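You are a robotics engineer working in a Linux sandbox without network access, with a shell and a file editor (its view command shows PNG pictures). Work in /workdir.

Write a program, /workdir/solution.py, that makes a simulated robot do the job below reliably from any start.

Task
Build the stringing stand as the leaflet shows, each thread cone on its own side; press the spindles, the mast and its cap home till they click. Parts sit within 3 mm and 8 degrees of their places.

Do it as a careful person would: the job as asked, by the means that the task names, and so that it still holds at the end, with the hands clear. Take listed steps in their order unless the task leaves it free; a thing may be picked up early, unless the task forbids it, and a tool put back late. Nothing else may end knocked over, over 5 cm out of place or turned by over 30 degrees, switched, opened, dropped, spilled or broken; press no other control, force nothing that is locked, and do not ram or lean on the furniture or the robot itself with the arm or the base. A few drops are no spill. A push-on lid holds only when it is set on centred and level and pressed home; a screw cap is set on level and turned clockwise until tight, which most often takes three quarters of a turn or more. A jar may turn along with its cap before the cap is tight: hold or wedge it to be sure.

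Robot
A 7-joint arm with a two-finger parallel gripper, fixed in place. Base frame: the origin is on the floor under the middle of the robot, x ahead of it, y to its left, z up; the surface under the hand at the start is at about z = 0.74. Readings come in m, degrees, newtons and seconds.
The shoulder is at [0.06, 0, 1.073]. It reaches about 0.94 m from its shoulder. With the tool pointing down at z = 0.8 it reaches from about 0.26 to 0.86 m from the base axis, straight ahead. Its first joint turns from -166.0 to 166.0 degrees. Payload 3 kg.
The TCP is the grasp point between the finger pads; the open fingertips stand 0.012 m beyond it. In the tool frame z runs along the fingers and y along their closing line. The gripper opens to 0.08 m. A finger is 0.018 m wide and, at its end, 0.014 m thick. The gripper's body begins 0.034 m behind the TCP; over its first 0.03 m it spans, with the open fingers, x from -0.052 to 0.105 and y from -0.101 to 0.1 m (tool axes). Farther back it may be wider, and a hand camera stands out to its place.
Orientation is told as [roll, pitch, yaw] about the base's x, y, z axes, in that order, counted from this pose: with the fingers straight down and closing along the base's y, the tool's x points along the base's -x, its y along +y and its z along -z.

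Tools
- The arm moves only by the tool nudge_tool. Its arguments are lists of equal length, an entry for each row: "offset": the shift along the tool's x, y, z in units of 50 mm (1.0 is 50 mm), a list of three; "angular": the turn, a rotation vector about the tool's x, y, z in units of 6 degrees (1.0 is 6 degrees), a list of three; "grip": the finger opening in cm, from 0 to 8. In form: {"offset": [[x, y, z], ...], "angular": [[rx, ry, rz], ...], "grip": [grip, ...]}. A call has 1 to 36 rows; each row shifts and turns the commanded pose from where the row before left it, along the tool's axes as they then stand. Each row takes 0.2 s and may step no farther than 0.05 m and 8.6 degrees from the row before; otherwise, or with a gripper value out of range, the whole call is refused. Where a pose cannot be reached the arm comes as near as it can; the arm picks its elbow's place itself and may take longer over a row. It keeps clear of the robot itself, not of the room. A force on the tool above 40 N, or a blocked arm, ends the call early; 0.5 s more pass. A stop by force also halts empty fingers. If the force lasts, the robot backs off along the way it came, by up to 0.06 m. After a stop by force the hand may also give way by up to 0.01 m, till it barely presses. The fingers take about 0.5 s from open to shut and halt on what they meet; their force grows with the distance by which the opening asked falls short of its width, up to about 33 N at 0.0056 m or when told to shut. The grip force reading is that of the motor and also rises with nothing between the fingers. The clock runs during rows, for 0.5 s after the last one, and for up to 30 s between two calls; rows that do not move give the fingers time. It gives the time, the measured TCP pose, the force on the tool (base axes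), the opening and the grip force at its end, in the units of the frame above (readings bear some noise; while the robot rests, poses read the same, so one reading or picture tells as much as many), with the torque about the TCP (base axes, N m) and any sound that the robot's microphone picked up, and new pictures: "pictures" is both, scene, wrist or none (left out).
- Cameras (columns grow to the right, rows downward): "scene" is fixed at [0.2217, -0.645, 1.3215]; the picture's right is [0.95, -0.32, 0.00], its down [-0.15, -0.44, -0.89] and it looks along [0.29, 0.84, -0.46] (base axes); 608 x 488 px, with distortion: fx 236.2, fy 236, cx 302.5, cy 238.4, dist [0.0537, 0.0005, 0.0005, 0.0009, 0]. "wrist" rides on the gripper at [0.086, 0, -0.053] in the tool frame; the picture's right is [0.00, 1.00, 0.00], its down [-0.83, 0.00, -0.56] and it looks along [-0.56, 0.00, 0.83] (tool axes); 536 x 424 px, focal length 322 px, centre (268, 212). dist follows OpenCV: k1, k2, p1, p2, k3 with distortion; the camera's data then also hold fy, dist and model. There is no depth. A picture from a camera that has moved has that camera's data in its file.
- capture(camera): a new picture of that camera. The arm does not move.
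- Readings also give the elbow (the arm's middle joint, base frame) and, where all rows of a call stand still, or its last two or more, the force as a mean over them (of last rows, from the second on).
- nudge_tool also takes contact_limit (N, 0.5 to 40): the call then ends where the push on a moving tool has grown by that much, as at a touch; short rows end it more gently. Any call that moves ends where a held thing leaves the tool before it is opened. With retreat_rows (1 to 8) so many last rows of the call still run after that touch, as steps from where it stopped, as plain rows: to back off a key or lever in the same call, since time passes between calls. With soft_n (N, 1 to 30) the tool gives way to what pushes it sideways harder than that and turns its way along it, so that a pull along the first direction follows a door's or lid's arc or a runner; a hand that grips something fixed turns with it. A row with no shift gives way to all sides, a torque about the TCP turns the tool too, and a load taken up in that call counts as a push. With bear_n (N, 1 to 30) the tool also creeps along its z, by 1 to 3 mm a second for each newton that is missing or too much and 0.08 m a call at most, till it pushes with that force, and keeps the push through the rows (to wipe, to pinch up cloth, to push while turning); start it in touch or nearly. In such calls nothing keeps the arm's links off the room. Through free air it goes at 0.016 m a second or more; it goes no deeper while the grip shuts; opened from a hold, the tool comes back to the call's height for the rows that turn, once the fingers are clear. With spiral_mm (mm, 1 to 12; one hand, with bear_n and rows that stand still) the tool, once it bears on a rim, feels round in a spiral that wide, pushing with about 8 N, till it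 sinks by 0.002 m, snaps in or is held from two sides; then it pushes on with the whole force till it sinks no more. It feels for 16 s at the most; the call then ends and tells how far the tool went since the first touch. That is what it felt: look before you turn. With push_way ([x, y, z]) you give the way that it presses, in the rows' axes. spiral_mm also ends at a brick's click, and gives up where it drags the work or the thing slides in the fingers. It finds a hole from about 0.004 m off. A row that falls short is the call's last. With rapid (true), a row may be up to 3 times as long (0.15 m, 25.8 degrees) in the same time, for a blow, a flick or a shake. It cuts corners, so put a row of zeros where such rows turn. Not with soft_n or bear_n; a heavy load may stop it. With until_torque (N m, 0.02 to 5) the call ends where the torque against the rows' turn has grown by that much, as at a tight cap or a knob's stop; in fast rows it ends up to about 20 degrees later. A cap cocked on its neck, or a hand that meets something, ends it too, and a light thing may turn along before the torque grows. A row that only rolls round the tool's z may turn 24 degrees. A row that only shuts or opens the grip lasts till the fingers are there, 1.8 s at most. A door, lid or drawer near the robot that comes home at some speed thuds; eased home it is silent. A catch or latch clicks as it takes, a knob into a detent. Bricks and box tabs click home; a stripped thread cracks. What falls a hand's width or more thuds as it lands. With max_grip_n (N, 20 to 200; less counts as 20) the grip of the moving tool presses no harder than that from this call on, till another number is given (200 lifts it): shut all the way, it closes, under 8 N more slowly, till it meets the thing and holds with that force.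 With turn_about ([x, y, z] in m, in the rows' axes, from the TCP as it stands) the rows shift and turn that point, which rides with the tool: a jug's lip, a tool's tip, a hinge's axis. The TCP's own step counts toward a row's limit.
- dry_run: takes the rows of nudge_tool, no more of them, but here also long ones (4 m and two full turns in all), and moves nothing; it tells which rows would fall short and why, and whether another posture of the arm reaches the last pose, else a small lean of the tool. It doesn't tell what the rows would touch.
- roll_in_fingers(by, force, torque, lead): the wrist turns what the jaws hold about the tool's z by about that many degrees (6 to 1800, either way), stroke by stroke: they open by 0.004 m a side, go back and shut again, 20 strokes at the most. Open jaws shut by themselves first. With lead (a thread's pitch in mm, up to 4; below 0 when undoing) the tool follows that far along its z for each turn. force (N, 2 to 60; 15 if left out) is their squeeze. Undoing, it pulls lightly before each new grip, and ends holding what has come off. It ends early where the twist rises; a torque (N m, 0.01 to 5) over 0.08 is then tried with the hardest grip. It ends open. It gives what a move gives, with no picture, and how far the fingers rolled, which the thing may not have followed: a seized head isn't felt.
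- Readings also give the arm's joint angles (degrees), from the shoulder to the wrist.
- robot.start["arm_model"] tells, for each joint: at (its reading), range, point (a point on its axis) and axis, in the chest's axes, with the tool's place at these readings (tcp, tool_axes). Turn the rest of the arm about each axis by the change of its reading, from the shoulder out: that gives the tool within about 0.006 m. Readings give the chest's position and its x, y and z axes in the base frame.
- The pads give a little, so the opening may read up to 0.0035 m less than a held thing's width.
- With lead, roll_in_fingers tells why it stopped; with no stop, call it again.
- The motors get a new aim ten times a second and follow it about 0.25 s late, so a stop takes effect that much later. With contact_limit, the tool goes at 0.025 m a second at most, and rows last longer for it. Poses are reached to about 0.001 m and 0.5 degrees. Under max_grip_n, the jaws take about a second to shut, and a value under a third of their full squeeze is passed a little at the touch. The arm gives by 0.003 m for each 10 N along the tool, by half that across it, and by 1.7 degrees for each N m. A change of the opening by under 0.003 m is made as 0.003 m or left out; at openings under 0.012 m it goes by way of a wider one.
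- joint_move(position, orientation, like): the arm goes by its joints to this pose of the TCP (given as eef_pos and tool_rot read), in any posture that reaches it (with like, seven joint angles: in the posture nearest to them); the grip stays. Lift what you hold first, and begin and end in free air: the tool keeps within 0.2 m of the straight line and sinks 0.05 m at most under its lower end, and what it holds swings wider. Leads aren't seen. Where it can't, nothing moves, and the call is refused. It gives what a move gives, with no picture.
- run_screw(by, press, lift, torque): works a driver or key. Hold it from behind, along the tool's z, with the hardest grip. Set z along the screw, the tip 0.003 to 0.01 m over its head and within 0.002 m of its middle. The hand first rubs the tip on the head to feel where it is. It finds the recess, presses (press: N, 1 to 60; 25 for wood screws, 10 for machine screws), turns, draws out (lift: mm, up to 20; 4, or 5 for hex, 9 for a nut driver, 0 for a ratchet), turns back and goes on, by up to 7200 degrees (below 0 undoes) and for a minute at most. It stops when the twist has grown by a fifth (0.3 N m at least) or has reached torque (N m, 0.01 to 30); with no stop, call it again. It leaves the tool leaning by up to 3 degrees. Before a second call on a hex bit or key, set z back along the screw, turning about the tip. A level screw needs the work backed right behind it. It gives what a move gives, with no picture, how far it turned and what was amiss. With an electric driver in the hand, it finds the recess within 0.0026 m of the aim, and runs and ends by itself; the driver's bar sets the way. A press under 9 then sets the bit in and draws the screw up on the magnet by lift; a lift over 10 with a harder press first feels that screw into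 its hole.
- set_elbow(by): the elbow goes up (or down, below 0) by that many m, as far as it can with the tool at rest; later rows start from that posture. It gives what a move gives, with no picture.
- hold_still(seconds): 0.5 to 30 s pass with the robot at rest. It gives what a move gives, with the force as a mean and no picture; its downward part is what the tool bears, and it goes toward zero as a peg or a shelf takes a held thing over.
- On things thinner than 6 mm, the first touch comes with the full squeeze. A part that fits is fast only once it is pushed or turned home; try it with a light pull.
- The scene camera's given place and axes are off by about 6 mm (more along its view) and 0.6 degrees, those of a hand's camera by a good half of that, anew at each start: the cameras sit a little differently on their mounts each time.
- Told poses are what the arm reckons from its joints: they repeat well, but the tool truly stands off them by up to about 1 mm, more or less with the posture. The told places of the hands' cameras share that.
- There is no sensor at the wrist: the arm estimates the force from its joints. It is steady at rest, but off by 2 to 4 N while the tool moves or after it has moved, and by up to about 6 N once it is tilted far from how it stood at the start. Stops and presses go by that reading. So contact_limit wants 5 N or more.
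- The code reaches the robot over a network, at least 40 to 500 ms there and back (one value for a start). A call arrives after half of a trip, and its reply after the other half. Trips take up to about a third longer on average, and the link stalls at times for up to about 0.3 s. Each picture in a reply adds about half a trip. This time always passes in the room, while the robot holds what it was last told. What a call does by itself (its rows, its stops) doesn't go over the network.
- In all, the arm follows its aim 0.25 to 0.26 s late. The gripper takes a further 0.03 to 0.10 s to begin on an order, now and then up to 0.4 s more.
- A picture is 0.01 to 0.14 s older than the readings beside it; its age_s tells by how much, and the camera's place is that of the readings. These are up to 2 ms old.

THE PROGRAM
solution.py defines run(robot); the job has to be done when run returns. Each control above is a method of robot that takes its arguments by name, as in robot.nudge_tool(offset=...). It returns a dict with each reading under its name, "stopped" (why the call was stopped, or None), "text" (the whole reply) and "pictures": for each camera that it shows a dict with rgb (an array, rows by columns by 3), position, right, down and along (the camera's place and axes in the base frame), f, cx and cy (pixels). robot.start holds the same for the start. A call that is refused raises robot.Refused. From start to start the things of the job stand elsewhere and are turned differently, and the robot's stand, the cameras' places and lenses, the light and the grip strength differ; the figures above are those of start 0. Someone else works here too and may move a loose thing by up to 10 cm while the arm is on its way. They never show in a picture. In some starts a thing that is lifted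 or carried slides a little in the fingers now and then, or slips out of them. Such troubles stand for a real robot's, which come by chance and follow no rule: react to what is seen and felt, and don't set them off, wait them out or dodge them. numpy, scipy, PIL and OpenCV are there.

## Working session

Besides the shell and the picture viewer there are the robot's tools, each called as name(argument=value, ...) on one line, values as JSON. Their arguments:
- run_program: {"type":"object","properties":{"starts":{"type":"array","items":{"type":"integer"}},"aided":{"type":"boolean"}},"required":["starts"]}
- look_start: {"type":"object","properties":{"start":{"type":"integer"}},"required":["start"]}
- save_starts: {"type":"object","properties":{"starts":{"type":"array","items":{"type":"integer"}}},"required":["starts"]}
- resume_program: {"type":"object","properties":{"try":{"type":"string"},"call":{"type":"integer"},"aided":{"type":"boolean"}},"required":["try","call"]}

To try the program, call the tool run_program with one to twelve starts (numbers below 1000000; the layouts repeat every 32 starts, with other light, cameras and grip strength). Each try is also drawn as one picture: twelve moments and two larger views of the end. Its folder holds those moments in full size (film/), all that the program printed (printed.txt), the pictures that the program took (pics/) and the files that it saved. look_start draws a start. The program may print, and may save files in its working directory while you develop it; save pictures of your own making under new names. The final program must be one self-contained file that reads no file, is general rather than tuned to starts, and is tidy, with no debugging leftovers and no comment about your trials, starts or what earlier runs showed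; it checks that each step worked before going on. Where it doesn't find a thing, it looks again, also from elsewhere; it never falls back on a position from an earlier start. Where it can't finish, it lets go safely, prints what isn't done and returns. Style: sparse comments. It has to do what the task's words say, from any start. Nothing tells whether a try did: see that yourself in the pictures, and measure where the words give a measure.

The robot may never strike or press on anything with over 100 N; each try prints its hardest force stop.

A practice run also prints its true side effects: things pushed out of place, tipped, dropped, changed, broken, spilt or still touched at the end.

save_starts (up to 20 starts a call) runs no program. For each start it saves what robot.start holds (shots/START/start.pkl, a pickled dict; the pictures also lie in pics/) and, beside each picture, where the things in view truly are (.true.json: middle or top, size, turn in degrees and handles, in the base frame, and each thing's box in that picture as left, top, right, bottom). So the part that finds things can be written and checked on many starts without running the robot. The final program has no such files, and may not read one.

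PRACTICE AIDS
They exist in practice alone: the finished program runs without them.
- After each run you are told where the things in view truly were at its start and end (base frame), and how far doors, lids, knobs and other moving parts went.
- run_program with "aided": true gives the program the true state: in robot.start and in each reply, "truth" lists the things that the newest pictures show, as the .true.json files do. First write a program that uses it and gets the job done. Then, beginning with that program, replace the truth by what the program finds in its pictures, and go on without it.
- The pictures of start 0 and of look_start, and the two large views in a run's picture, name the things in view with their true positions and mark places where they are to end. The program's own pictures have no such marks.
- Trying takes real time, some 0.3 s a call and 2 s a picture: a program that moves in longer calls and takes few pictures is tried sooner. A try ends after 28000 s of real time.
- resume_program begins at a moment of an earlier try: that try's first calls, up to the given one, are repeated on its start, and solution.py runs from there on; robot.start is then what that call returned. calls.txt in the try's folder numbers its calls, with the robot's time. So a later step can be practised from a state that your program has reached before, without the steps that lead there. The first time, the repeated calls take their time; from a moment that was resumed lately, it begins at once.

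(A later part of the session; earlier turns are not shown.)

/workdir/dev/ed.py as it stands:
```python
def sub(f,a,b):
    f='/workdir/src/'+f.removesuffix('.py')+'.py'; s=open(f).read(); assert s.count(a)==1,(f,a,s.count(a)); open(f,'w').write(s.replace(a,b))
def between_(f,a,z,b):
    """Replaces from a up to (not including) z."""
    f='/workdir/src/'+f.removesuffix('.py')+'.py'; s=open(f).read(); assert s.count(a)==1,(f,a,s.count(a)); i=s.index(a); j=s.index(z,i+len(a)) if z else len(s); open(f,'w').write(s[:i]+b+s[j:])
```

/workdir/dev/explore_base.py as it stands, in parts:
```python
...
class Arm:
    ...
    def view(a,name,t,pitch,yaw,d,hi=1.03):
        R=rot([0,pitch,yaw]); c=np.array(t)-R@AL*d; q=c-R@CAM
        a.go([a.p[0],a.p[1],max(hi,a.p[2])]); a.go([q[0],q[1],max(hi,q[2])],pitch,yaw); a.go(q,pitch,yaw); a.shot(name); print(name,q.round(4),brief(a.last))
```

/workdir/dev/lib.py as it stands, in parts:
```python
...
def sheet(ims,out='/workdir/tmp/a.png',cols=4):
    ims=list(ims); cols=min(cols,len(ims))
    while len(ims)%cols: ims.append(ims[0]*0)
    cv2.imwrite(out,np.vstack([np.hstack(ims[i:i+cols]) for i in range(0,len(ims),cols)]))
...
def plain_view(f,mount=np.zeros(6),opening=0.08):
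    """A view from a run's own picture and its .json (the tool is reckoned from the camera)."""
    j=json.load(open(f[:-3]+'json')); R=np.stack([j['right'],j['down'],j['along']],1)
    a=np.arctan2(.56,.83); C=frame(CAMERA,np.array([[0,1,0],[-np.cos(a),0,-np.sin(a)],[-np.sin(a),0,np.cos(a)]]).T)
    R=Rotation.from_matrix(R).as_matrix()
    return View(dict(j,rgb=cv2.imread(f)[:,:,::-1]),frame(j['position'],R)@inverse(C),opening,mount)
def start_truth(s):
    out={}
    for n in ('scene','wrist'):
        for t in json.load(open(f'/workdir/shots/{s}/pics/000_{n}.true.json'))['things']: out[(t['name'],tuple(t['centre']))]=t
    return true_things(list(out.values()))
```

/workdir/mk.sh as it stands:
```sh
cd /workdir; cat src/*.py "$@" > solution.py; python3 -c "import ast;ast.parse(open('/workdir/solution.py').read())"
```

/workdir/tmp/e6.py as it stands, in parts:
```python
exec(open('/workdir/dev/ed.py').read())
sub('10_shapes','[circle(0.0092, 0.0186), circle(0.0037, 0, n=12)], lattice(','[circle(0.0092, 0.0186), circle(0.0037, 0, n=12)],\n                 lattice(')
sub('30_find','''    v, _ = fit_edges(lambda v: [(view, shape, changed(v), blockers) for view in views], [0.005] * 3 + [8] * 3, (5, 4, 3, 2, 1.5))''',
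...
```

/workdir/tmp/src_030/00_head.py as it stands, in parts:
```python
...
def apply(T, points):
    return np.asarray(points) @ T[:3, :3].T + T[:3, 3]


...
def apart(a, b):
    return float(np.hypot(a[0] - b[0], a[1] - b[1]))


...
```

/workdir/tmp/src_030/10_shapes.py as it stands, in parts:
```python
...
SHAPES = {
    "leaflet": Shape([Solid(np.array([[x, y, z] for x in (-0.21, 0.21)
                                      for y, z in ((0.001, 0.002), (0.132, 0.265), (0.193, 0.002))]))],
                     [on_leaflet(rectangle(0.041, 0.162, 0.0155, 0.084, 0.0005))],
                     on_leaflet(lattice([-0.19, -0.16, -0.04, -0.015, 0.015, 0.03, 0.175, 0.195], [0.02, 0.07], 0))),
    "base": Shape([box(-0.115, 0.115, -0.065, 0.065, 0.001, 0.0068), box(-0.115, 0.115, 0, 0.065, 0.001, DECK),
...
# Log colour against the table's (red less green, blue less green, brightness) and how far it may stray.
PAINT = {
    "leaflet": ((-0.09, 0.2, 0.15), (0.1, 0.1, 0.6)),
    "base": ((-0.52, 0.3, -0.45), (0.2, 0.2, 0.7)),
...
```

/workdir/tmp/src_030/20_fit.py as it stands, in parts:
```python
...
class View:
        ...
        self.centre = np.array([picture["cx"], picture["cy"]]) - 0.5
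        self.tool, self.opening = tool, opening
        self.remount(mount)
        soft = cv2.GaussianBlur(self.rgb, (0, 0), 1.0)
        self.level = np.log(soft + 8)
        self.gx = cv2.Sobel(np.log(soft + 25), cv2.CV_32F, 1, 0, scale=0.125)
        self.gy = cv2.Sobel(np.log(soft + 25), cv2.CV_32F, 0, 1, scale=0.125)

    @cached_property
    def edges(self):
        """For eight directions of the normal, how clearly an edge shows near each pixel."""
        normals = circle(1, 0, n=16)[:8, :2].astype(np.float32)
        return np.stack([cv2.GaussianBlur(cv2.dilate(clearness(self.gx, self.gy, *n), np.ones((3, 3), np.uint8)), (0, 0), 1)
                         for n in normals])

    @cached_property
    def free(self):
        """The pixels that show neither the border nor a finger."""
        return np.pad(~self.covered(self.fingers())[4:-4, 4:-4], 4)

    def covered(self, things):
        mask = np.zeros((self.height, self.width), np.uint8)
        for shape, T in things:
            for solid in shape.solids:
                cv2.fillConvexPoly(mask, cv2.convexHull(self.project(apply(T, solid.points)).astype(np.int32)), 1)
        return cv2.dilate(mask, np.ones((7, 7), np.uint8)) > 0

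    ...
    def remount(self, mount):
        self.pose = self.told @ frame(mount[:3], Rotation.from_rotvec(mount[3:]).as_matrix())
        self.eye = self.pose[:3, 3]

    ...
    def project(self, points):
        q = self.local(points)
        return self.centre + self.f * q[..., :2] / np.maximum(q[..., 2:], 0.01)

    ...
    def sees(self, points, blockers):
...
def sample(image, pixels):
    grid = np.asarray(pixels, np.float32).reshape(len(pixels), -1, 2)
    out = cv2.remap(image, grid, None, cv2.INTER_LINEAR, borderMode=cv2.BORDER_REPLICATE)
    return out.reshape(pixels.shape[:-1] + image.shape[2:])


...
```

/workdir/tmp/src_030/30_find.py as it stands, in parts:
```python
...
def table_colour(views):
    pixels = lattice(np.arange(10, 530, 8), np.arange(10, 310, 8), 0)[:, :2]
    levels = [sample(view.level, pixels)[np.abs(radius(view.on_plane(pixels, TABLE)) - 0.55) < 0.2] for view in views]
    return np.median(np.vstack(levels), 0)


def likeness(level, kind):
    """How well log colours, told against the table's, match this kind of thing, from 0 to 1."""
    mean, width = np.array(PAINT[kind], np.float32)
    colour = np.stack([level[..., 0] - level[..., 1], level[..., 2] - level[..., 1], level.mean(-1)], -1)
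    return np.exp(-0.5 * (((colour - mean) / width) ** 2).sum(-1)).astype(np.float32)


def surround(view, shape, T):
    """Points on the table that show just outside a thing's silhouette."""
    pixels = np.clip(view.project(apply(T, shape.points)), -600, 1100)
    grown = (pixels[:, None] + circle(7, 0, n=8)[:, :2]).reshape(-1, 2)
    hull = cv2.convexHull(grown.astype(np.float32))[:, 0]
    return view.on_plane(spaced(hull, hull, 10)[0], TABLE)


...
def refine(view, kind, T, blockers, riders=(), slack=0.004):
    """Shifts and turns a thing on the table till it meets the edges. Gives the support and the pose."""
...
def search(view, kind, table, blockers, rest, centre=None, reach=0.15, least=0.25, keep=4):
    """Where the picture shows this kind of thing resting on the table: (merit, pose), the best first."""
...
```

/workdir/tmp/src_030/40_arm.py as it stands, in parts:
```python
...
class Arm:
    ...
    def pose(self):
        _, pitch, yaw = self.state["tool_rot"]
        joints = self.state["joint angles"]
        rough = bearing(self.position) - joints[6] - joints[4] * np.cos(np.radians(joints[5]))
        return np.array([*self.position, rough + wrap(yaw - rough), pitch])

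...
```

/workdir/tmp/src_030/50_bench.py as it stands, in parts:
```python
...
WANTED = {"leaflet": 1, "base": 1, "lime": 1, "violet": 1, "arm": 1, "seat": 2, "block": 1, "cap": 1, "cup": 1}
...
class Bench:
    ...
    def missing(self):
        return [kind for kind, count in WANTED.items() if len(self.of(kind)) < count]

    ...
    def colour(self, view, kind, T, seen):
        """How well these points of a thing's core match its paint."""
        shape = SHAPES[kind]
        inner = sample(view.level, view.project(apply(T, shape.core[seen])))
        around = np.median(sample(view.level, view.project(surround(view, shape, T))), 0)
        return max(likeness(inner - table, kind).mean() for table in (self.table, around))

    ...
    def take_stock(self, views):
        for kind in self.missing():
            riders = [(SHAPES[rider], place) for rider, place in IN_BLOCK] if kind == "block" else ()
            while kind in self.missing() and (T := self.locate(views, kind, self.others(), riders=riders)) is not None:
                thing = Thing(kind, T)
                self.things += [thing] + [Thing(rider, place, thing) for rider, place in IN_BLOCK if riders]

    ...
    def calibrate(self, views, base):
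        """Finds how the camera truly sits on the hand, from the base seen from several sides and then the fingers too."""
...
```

View /workdir/tmp/a.png

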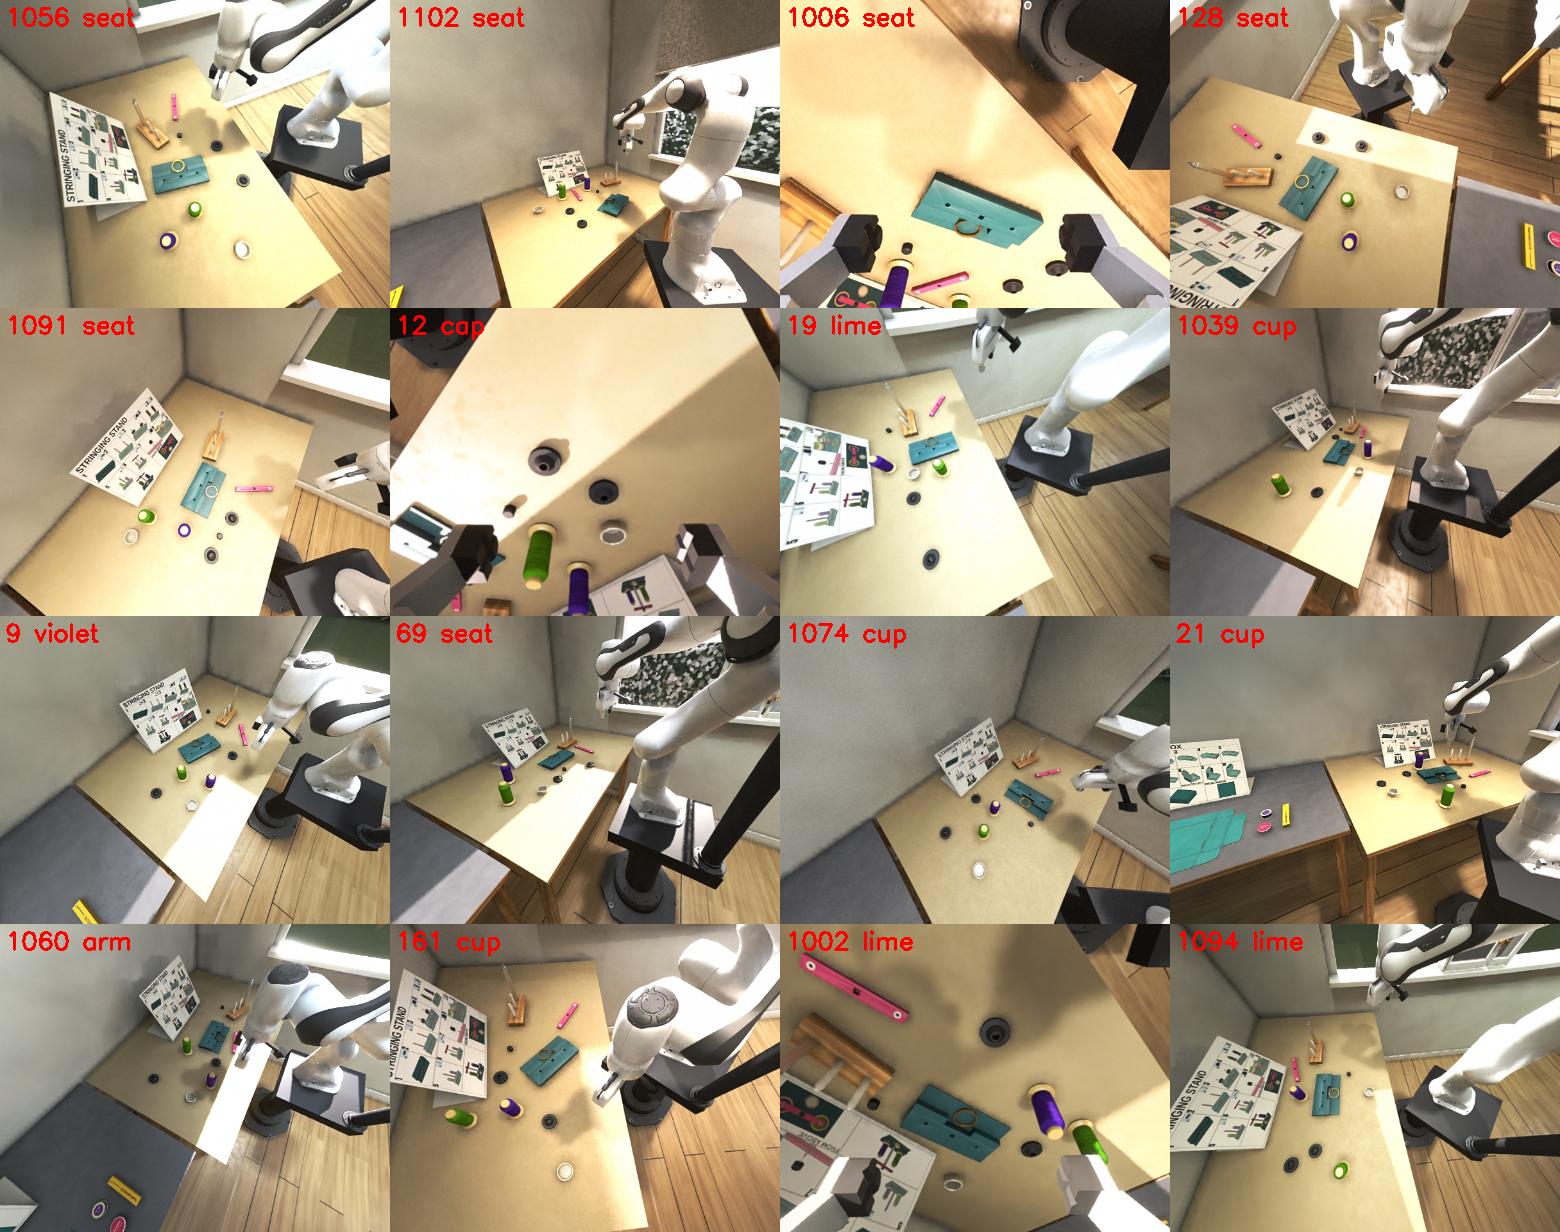

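```bash
cd /workdir && grep -n "likeness\|\.level" src/*.py; cat > dev/sun3.py <<'E'
exec(open('/workdir/dev/lib.py').read())
rows=[]
for d in sorted(glob.glob('shots/*')):
    s=int(d.split('/')[1]); v=plain_view(f'{d}/pics/000_wrist.png'); t=table_colour([v]); g=v.rgb.mean(2)
    noise=np.median(np.abs(g-cv2.GaussianBlur(g,(0,0),1.5)))/ (np.exp(t.mean())-8)
    lap=np.percentile(np.abs(cv2.Laplacian(cv2.GaussianBlur(g,(0,0),.8),cv2.CV_64F)) if 0 else np.hypot(v.gx,v.gy).max(2),99.7)
    rows.append((s,np.exp(t.mean())-8,t[0]-t[1],t[2]-t[1],noise,lap))
R=np.array(rows)
for j,n in enumerate(['bright','r-g','b-g','noise','sharp'],1):
    o=np.argsort(R[:,j]); print(n,[(int(R[i,0]),round(float(R[i,j]),3)) for i in o[:5]],'...',round(float(np.median(R[:,j])),3),'...',[(int(R[i,0]),round(float(R[i,j]),3)) for i in o[-5:]])
E
python3 dev/sun3.py
```

```text
src/20_fit.py:18:        self.level = np.log(soft + 8)
src/30_find.py:7:    levels = [sample(view.level, pixels)[np.abs(radius(view.on_plane(pixels, TABLE)) - 0.55) < 0.2] for view in views]
src/30_find.py:11:def likeness(level, kind):
src/30_find.py:80:    shape, paint = SHAPES[kind], likeness(view.level - table, kind)
src/50_bench.py:64:        inner = sample(view.level, view.project(apply(T, shape.core[seen])))
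src/50_bench.py:65:        around = np.median(sample(view.level, view.project(surround(view, shape, T))), 0)
src/50_bench.py:66:        return max(likeness(inner - table, kind).mean() for table in (self.table, around))
bright [(1060, 80.835), (1090, 85.137), (155, 87.479), (1009, 91.042), (1115, 97.18)] ... 138.055 ... [(1030, 187.262), (128, 191.292), (3, 203.707), (1006, 213.165), (12, 219.052)]
r-g [(1071, -0.018), (1015, 0.058), (28, 0.058), (3, 0.058), (15, 0.061)] ... 0.145 ... [(1065, 0.222), (1098, 0.222), (1099, 0.229), (1093, 0.238), (1092, 0.244)]
b-g [(1036, -0.391), (1095, -0.387), (1021, -0.386), (1032, -0.377), (1053, -0.377)] ... -0.292 ... [(1015, -0.161), (5, -0.152), (1068, -0.144), (19, -0.117), (1103, -0.089)]
noise [(1045, 0.003), (1106, 0.003), (1080, 0.003), (15, 0.003), (25, 0.003)] ... 0.007 ... [(1076, 0.012), (1047, 0.013), (1054, 0.013), (1077, 0.014), (1097, 0.014)]
sharp [(1118, 0.245), (1031, 0.266), (30, 0.274), (1059, 0.279), (1094, 0.28)] ... 0.378 ... [(1006, 0.447), (1010, 0.452), (1014, 0.459), (9, 0.466), (31, 0.468)]
```

```bash
cd /workdir && cp -r src tmp/src_031 && python3 - <<'E'
exec(open('dev/ed.py').read())
import inspect; print(open('dev/ed.py').read())
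E
```

```text
def sub(f,a,b):
    f='/workdir/src/'+f.removesuffix('.py')+'.py'; s=open(f).read(); assert s.count(a)==1,(f,a,s.count(a)); open(f,'w').write(s.replace(a,b))
def between_(f,a,z,b):
    """Replaces from a up to (not including) z."""
    f='/workdir/src/'+f.removesuffix('.py')+'.py'; s=open(f).read(); assert s.count(a)==1,(f,a,s.count(a)); i=s.index(a); j=s.index(z,i+len(a)) if z else len(s); open(f,'w').write(s[:i]+b+s[j:])
```

```bash
cd /workdir && python3 - <<'E'
exec(open('dev/ed.py').read())
between_('30_find','def likeness(level, kind):','def surround(','''def likeness(level, table, kind, glare):
    """How well log colours match this kind of thing, from 0 to 1. Near glare, the sun may also have bleached it."""
    mean, width = np.array(PAINT[kind])
    plain = table + np.linalg.solve(CHANNELS, mean)
    looks = [plain] + [np.minimum(plain + gain, WHITE) for gain in (0.9, 1.8) if glare.any()]
    matches = [np.exp(-0.5 * (((level - look) @ CHANNELS.T / width) ** 2).sum(-1)) for look in looks]
    return np.where(glare, np.max(matches, 0), matches[0]).astype(np.float32)


''')
sub('30_find','likeness(view.level - table, kind)','likeness(view.level, table, kind, view.glare)')
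sub('10_shapes','''PAINT = {
''','''CHANNELS, WHITE = np.array([[1, -1, 0], [0, -1, 1], [1 / 3] * 3]), np.log(260)
PAINT = {
''')
sub('20_fit','''    def covered(self, things):''','''    @cached_property
    def glare(self):
        """The pixels in and round a patch that is too bright for the camera."""
        burnt = ((self.rgb[..., 1] > 235) & self.free).astype(np.uint8)
        return cv2.dilate(cv2.erode(burnt, np.ones((13, 13), np.uint8)), np.ones((91, 91), np.uint8))

    def covered(self, things):''')
sub('50_bench','''        inner = sample(view.level, view.project(apply(T, shape.core[seen])))
''','''        pixels = view.project(apply(T, shape.core[seen]))
        inner, glare = sample(view.level, pixels), sample(view.glare, pixels)
''')
sub('50_bench','likeness(inner - table, kind).mean()','likeness(inner, table, kind, glare).mean()')
E
cat > dev/t_sun.py <<'E'
exec(open('/workdir/dev/lib.py').read())
np.set_printoptions(precision=2,suppress=True,linewidth=160)
for a in sys.argv[1:]:
    run=sorted(glob.glob(f'/workdir/runs/*_start{a}'))[-1]; s=int(a)
    fs=sorted(glob.glob(f'{run}/pics/*wrist.png'))[1:]
    V=[plain_view(f) for f in fs[:16 if s==155 else 7]]; th=start_truth(s)
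    b=Bench(None); b.table=table_colour(V[:4]); print(s,'table',np.exp(b.table)-8)
    B=[T for k,T in th if k=='base'][0]
    b.calibrate([V[3],*V[4:7]],B)
    for v in V: v.remount(b.mount)
    for k,T in th:
        if k not in WANTED or k=='leaflet': continue
        for i,v in enumerate(V):
            oth=[(SHAPES[kk],U) for kk,U in th if U is not T and kk in SHAPES]
            core=apply(T,SHAPES[k].core); seen=v.sees(core,oth)
            if seen.mean()<.3 or sample(v.glare,v.project(core[seen])).mean()<.3: continue
            inner=sample(v.level,v.project(core[seen])); ar=np.median(sample(v.level,v.project(surround(v,SHAPES[k],T))),0)
            sup,U=refine(v,k,T,oth); f=search(v,k,b.table,[],np.eye(4))
            print(' ',k,i,'rgb',(np.exp(np.median(inner,0))-8).round(),'ar',(np.exp(ar)-8).round(),'like %.2f -> %.2f'%(likeness(inner,b.table,k,np.zeros(len(inner))).mean(),b.colour(v,k,T,seen)),'sup %.2f'%sup,'err %.1f'%(1e3*apart(U[:3,3],T[:3,3])),[(round(float(m),2),round(1e3*apart(U[:3,3],T[:3,3]))) for m,U in f[:3]])
    b.take_stock(V[1:4]); print(b.missing())
    for v in V[7:]:
        if b.missing(): b.take_stock([v]); print(b.missing())
    for t in b.things:
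        c=[apart(t.pose[:3,3],U[:3,3]) for k,U in th if k==t.kind]
        if c and min(c)>.004: print('  off',t.kind,round(min(c)*1e3))
E
OMP_NUM_THREADS=1 python3 dev/t_sun.py 155 128 69
```

```text
155 table [121.17  94.39  70.48]
  lime 6 rgb [237. 252. 104.] ar [254. 252. 185.] like 0.31 -> 0.85 sup 0.45 err 1.9 [(0.22, 2), (0.11, 11), (0.07, 13)]
  lime 12 rgb [129. 169.  43.] ar [165. 136.  86.] like 0.42 -> 0.65 sup 0.55 err 2.2 [(0.31, 2), (0.02, 37), (0.0, 23)]
['lime']
['lime']
['lime']
['lime']
['lime']
['lime']
[]
128 table [207.6  171.41 116.88]
  base 0 rgb [ 70. 103.  97.] ar [183. 146.  96.] like 0.91 -> 0.91 sup 0.68 err 3.0 [(0.6, 3), (0.16, 54), (0.14, 2)]
  seat 0 rgb [126. 116. 108.] ar [234. 197. 155.] like 0.32 -> 0.85 sup 0.76 err 2.8 [(0.41, 196), (0.27, 2), (0.08, 345)]
  seat 1 rgb [98. 88. 83.] ar [245. 218. 163.] like 0.51 -> 0.73 sup 0.72 err 1.8 [(0.43, 2), (0.34, 197), (0.06, 454)]
  seat 2 rgb [154. 139. 129.] ar [253. 253. 225.] like 0.23 -> 0.86 sup 0.71 err 2.3 [(0.47, 197), (0.37, 2), (0.1, 317)]
  seat 3 rgb [94. 85. 80.] ar [244. 219. 168.] like 0.57 -> 0.76 sup 0.70 err 1.8 [(0.45, 2), (0.45, 197), (0.02, 24)]
  seat 4 rgb [111. 101.  95.] ar [173. 138. 102.] like 0.47 -> 0.89 sup 0.67 err 1.4 [(0.45, 1), (0.21, 208), (0.03, 58)]
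  seat 5 rgb [113. 101.  95.] ar [250. 233. 185.] like 0.40 -> 0.80 sup 0.64 err 1.5 [(0.4, 2), (0.4, 197), (0.02, 34)]
  seat 6 rgb [83. 77. 74.] ar [254. 245. 189.] like 0.61 -> 0.79 sup 0.60 err 2.0 [(0.38, 2), (0.32, 196), (0.23, 206)]
  seat 0 rgb [126. 113. 105.] ar [254. 253. 207.] like 0.32 -> 0.86 sup 0.68 err 1.8 [(0.41, 2), (0.27, 200), (0.08, 185)]
  seat 1 rgb [89. 81. 76.] ar [246. 227. 178.] like 0.64 -> 0.71 sup 0.70 err 1.1 [(0.43, 199), (0.34, 1), (0.06, 589)]
  seat 2 rgb [101.  93.  86.] ar [254. 236. 182.] like 0.49 -> 0.79 sup 0.72 err 1.4 [(0.47, 1), (0.37, 199), (0.1, 170)]
  seat 3 rgb [106.  95.  89.] ar [246. 225. 175.] like 0.44 -> 0.72 sup 0.74 err 1.6 [(0.45, 198), (0.45, 2), (0.02, 175)]
  seat 5 rgb [81. 74. 71.] ar [247. 225. 169.] like 0.68 -> 0.69 sup 0.66 err 1.7 [(0.4, 199), (0.4, 2), (0.02, 164)]
  seat 6 rgb [98. 88. 85.] ar [254. 253. 209.] like 0.52 -> 0.72 sup 0.63 err 1.8 [(0.38, 199), (0.32, 2), (0.23, 287)]
[]
69 table [180.85 168.82 130.63]
  seat 0 rgb [71. 73. 76.] ar [129. 120.  94.] like 0.71 -> 0.86 sup 0.66 err 1.2 [(0.5, 1), (0.46, 236), (0.04, 597)]
  seat 1 rgb [75. 77. 81.] ar [145. 133. 104.] like 0.68 -> 0.84 sup 0.63 err 0.9 [(0.45, 1), (0.4, 237), (0.07, 468)]
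  seat 2 rgb [136. 136. 137.] ar [188. 177. 141.] like 0.24 -> 0.83 sup 0.72 err 2.6 [(0.53, 236), (0.51, 3), (0.12, 362)]
  seat 3 rgb [112. 117. 123.] ar [206. 193. 156.] like 0.28 -> 0.93 sup 0.68 err 1.4 [(0.5, 1), (0.45, 236), (0.11, 364)]
  seat 4 rgb [87. 90. 93.] ar [141. 129. 101.] like 0.57 -> 0.75 sup 0.70 err 2.1 [(0.53, 2), (0.47, 236), (0.0, 462)]
  seat 5 rgb [82. 86. 89.] ar [173. 164. 129.] like 0.55 -> 0.73 sup 0.71 err 1.5 [(0.48, 1), (0.43, 236), (0.08, 12)]
  seat 6 rgb [88. 92. 93.] ar [192. 181. 142.] like 0.57 -> 0.81 sup 0.66 err 1.9 [(0.41, 2), (0.36, 236), (0.24, 264)]
  seat 0 rgb [68. 73. 76.] ar [200. 188. 149.] like 0.70 -> 0.80 sup 0.73 err 0.3 [(0.5, 237), (0.46, 0), (0.04, 815)]
  seat 1 rgb [67. 70. 72.] ar [185. 176. 139.] like 0.76 -> 0.80 sup 0.68 err 0.7 [(0.45, 237), (0.4, 1), (0.07, 466)]
  seat 2 rgb [67. 70. 74.] ar [157. 148. 114.] like 0.68 -> 0.85 sup 0.73 err 0.9 [(0.53, 1), (0.51, 239), (0.12, 131)]
  seat 3 rgb [73. 77. 80.] ar [192. 181. 141.] like 0.63 -> 0.80 sup 0.69 err 0.2 [(0.5, 237), (0.45, 0), (0.11, 131)]
  seat 4 rgb [73. 80. 82.] ar [179. 169. 134.] like 0.68 -> 0.73 sup 0.73 err 0.1 [(0.53, 238), (0.47, 0), (0.0, 465)]
  seat 5 rgb [63. 65. 67.] ar [171. 159. 124.] like 0.77 -> 0.79 sup 0.70 err 0.3 [(0.48, 238), (0.43, 0), (0.08, 246)]
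  seat 6 rgb [68. 69. 72.] ar [218. 208. 171.] like 0.66 -> 0.76 sup 0.71 err 0.2 [(0.41, 238), (0.36, 0), (0.24, 250)]
  cup 2 rgb [104. 102.  90.] ar [123. 111.  88.] like 0.54 -> 0.80 sup 0.62 err 1.6 [(0.29, 2), (0.14, 540), (0.12, 585)]
  cup 3 rgb [188. 188. 171.] ar [208. 196. 155.] like 0.79 -> 0.81 sup 0.49 err 0.5 [(0.27, 0), (0.12, 550), (0.11, 608)]
  cup 6 rgb [126. 119.  97.] ar [82. 78. 65.] like 0.44 -> 0.44 sup 0.27 err 2.9 [(0.06, 348), (0.05, 371), (0.04, 373)]
  cap 0 rgb [66. 71. 74.] ar [179. 170. 133.] like 0.91 -> 0.91 sup 0.76 err 0.1 [(0.61, 0), (0.15, 91), (0.15, 89)]
  cap 1 rgb [61. 63. 66.] ar [187. 176. 140.] like 0.92 -> 0.93 sup 0.73 err 0.4 [(0.6, 0), (0.15, 88), (0.14, 88)]
  cap 2 rgb [61. 64. 67.] ar [166. 156. 122.] like 0.89 -> 0.89 sup 0.74 err 1.7 [(0.61, 2), (0.14, 227), (0.12, 162)]
  cap 3 rgb [57. 59. 61.] ar [122. 112.  89.] like 0.96 -> 0.96 sup 0.69 err 0.5 [(0.6, 0), (0.13, 87), (0.1, 92)]
  cap 4 rgb [71. 76. 80.] ar [142. 133. 103.] like 0.85 -> 0.85 sup 0.85 err 1.0 [(0.67, 1), (0.14, 174), (0.12, 451)]
  cap 5 rgb [61. 65. 68.] ar [149. 138. 106.] like 0.91 -> 0.91 sup 0.74 err 0.7 [(0.62, 1), (0.16, 153), (0.15, 88)]
  cap 6 rgb [46. 46. 47.] ar [138. 125.  98.] like 0.74 -> 0.83 sup 0.75 err 1.1 [(0.5, 1), (0.15, 170), (0.14, 99)]
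[]
```

```bash
cd /workdir && cat > dev/t_sun2.py <<'E'
exec(open('/workdir/dev/lib.py').read())
fs=sorted(glob.glob('/workdir/runs/031_start155/pics/*wrist.png'))
ims=[]
for i in (1,3,8,9):
    v=plain_view(fs[i]); T=[T for k,T in start_truth(155) if k=='lime'][0]
    core=apply(T,SHAPES['lime'].core); seen=v.sees(core,[])
    print(i,v.rgb[:150,380:].reshape(-1,3).max(0),np.percentile(v.rgb[:150,380:].reshape(-1,3),70,axis=0),sample(v.rgb,v.project(core[seen])).round().astype(int).tolist())
    ims.append(cv2.resize(v.rgb[:200,310:,::-1].astype(np.uint8),None,fx=1.7,fy=1.7))
sheet(ims)
E
python3 dev/t_sun2.py
```

```text
1 [240. 229. 216.] [176. 148. 109.] [[224, 219, 161], [212, 218, 110], [82, 133, 21], [146, 207, 44], [231, 224, 203], [225, 220, 179], [227, 220, 183], [202, 210, 100], [80, 136, 11], [76, 127, 12], [230, 218, 207], [218, 216, 138], [122, 186, 31], [44, 57, 0]]
3 [243. 235. 217.] [229. 216. 191.] [[228, 221, 168], [220, 222, 122], [92, 143, 24], [131, 197, 24], [233, 220, 210], [230, 224, 178], [232, 226, 185], [216, 217, 127], [97, 155, 26], [51, 77, 0], [233, 220, 210], [230, 224, 172], [230, 223, 183], [219, 219, 136], [126, 192, 33], [44, 53, 0], [233, 220, 210], [220, 222, 127]]
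8 [252. 245. 229.] [234. 223. 163.] [[231, 232, 134], [224, 229, 118], [182, 228, 61], [237, 231, 166], [236, 230, 190], [214, 228, 95], [218, 224, 117], [224, 230, 117], [180, 222, 55], [222, 227, 111], [238, 231, 178], [227, 228, 134], [237, 230, 180], [236, 232, 160], [174, 222, 39], [242, 230, 217], [243, 230, 219], [218, 227, 101]]
9 [255. 239. 220.] [241. 227. 203.] [[243, 237, 185], [232, 232, 140], [167, 211, 51], [242, 244, 194], [245, 232, 220], [242, 234, 183], [225, 227, 152], [225, 233, 132], [176, 224, 53], [249, 236, 216], [245, 233, 222], [231, 232, 132], [238, 230, 191], [236, 234, 157], [144, 211, 26], [233, 223, 199], [245, 232, 220], [219, 229, 98]]
```

View /workdir/tmp/a.png

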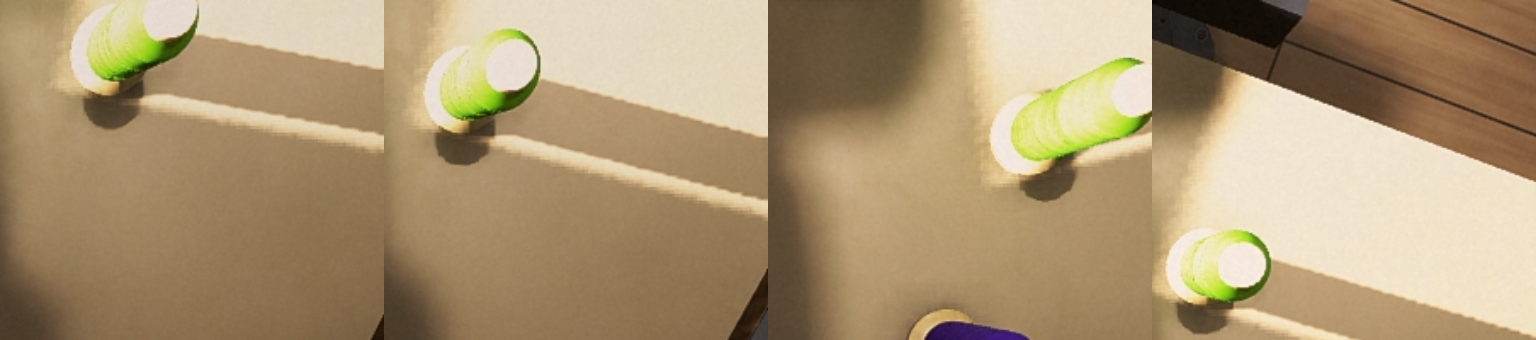

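```bash
cd /workdir && python3 - <<'E'
exec(open('dev/ed.py').read())
between_('20_fit','    @cached_property\n    def glare(self):','    def covered(','''    def glare(self, table):
        """The pixels in and round a patch that is too bright for the camera."""
        burnt = ((self.rgb[..., 1] > 170 + 0.3 * np.exp(table[1])) & self.free).astype(np.uint8)
        return cv2.dilate(cv2.erode(burnt, np.ones((13, 13), np.uint8)), np.ones((91, 91), np.uint8))

''')
sub('30_find','view.glare)','view.glare(table))')
sub('30_find','(0.9, 1.8)','(0.7, 1.4, 2.1)')
sub('50_bench','sample(view.glare, pixels)','sample(view.glare(self.table), pixels)')
E
sed -i 's/v.glare,/v.glare(b.table),/' dev/t_sun.py; OMP_NUM_THREADS=1 python3 dev/t_sun.py 155; sh mk.sh dev/wrap.py
```

```text
155 table [121.17  94.39  70.48]
  lime 0 rgb [211. 216. 111.] ar [198. 171. 129.] like 0.33 -> 0.88 sup 0.61 err 1.8 [(0.29, 2), (0.07, 10), (0.04, 44)]
  lime 2 rgb [220. 221. 128.] ar [205. 178. 131.] like 0.25 -> 0.88 sup 0.57 err 1.9 [(0.26, 2), (0.05, 46), (0.05, 32)]
  lime 6 rgb [237. 252. 104.] ar [254. 252. 185.] like 0.31 -> 0.86 sup 0.45 err 1.9 [(0.22, 2), (0.11, 11), (0.07, 13)]
  lime 7 rgb [229. 229. 138.] ar [236. 216. 173.] like 0.06 -> 0.88 sup 0.51 err 0.9 [(0.24, 1), (0.17, 7), (0.05, 28)]
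  lime 8 rgb [234. 232. 155.] ar [218. 188. 133.] like 0.07 -> 0.89 sup 0.59 err 1.6 [(0.26, 2), (0.09, 217), (0.07, 191)]
  lime 12 rgb [129. 169.  43.] ar [165. 136.  86.] like 0.42 -> 0.76 sup 0.55 err 2.2 [(0.3, 2), (0.05, 224), (0.04, 239)]
  lime 14 rgb [220. 223. 127.] ar [204. 178. 132.] like 0.25 -> 0.88 sup 0.56 err 2.1 [(0.26, 2), (0.06, 204), (0.05, 188)]
[]
```

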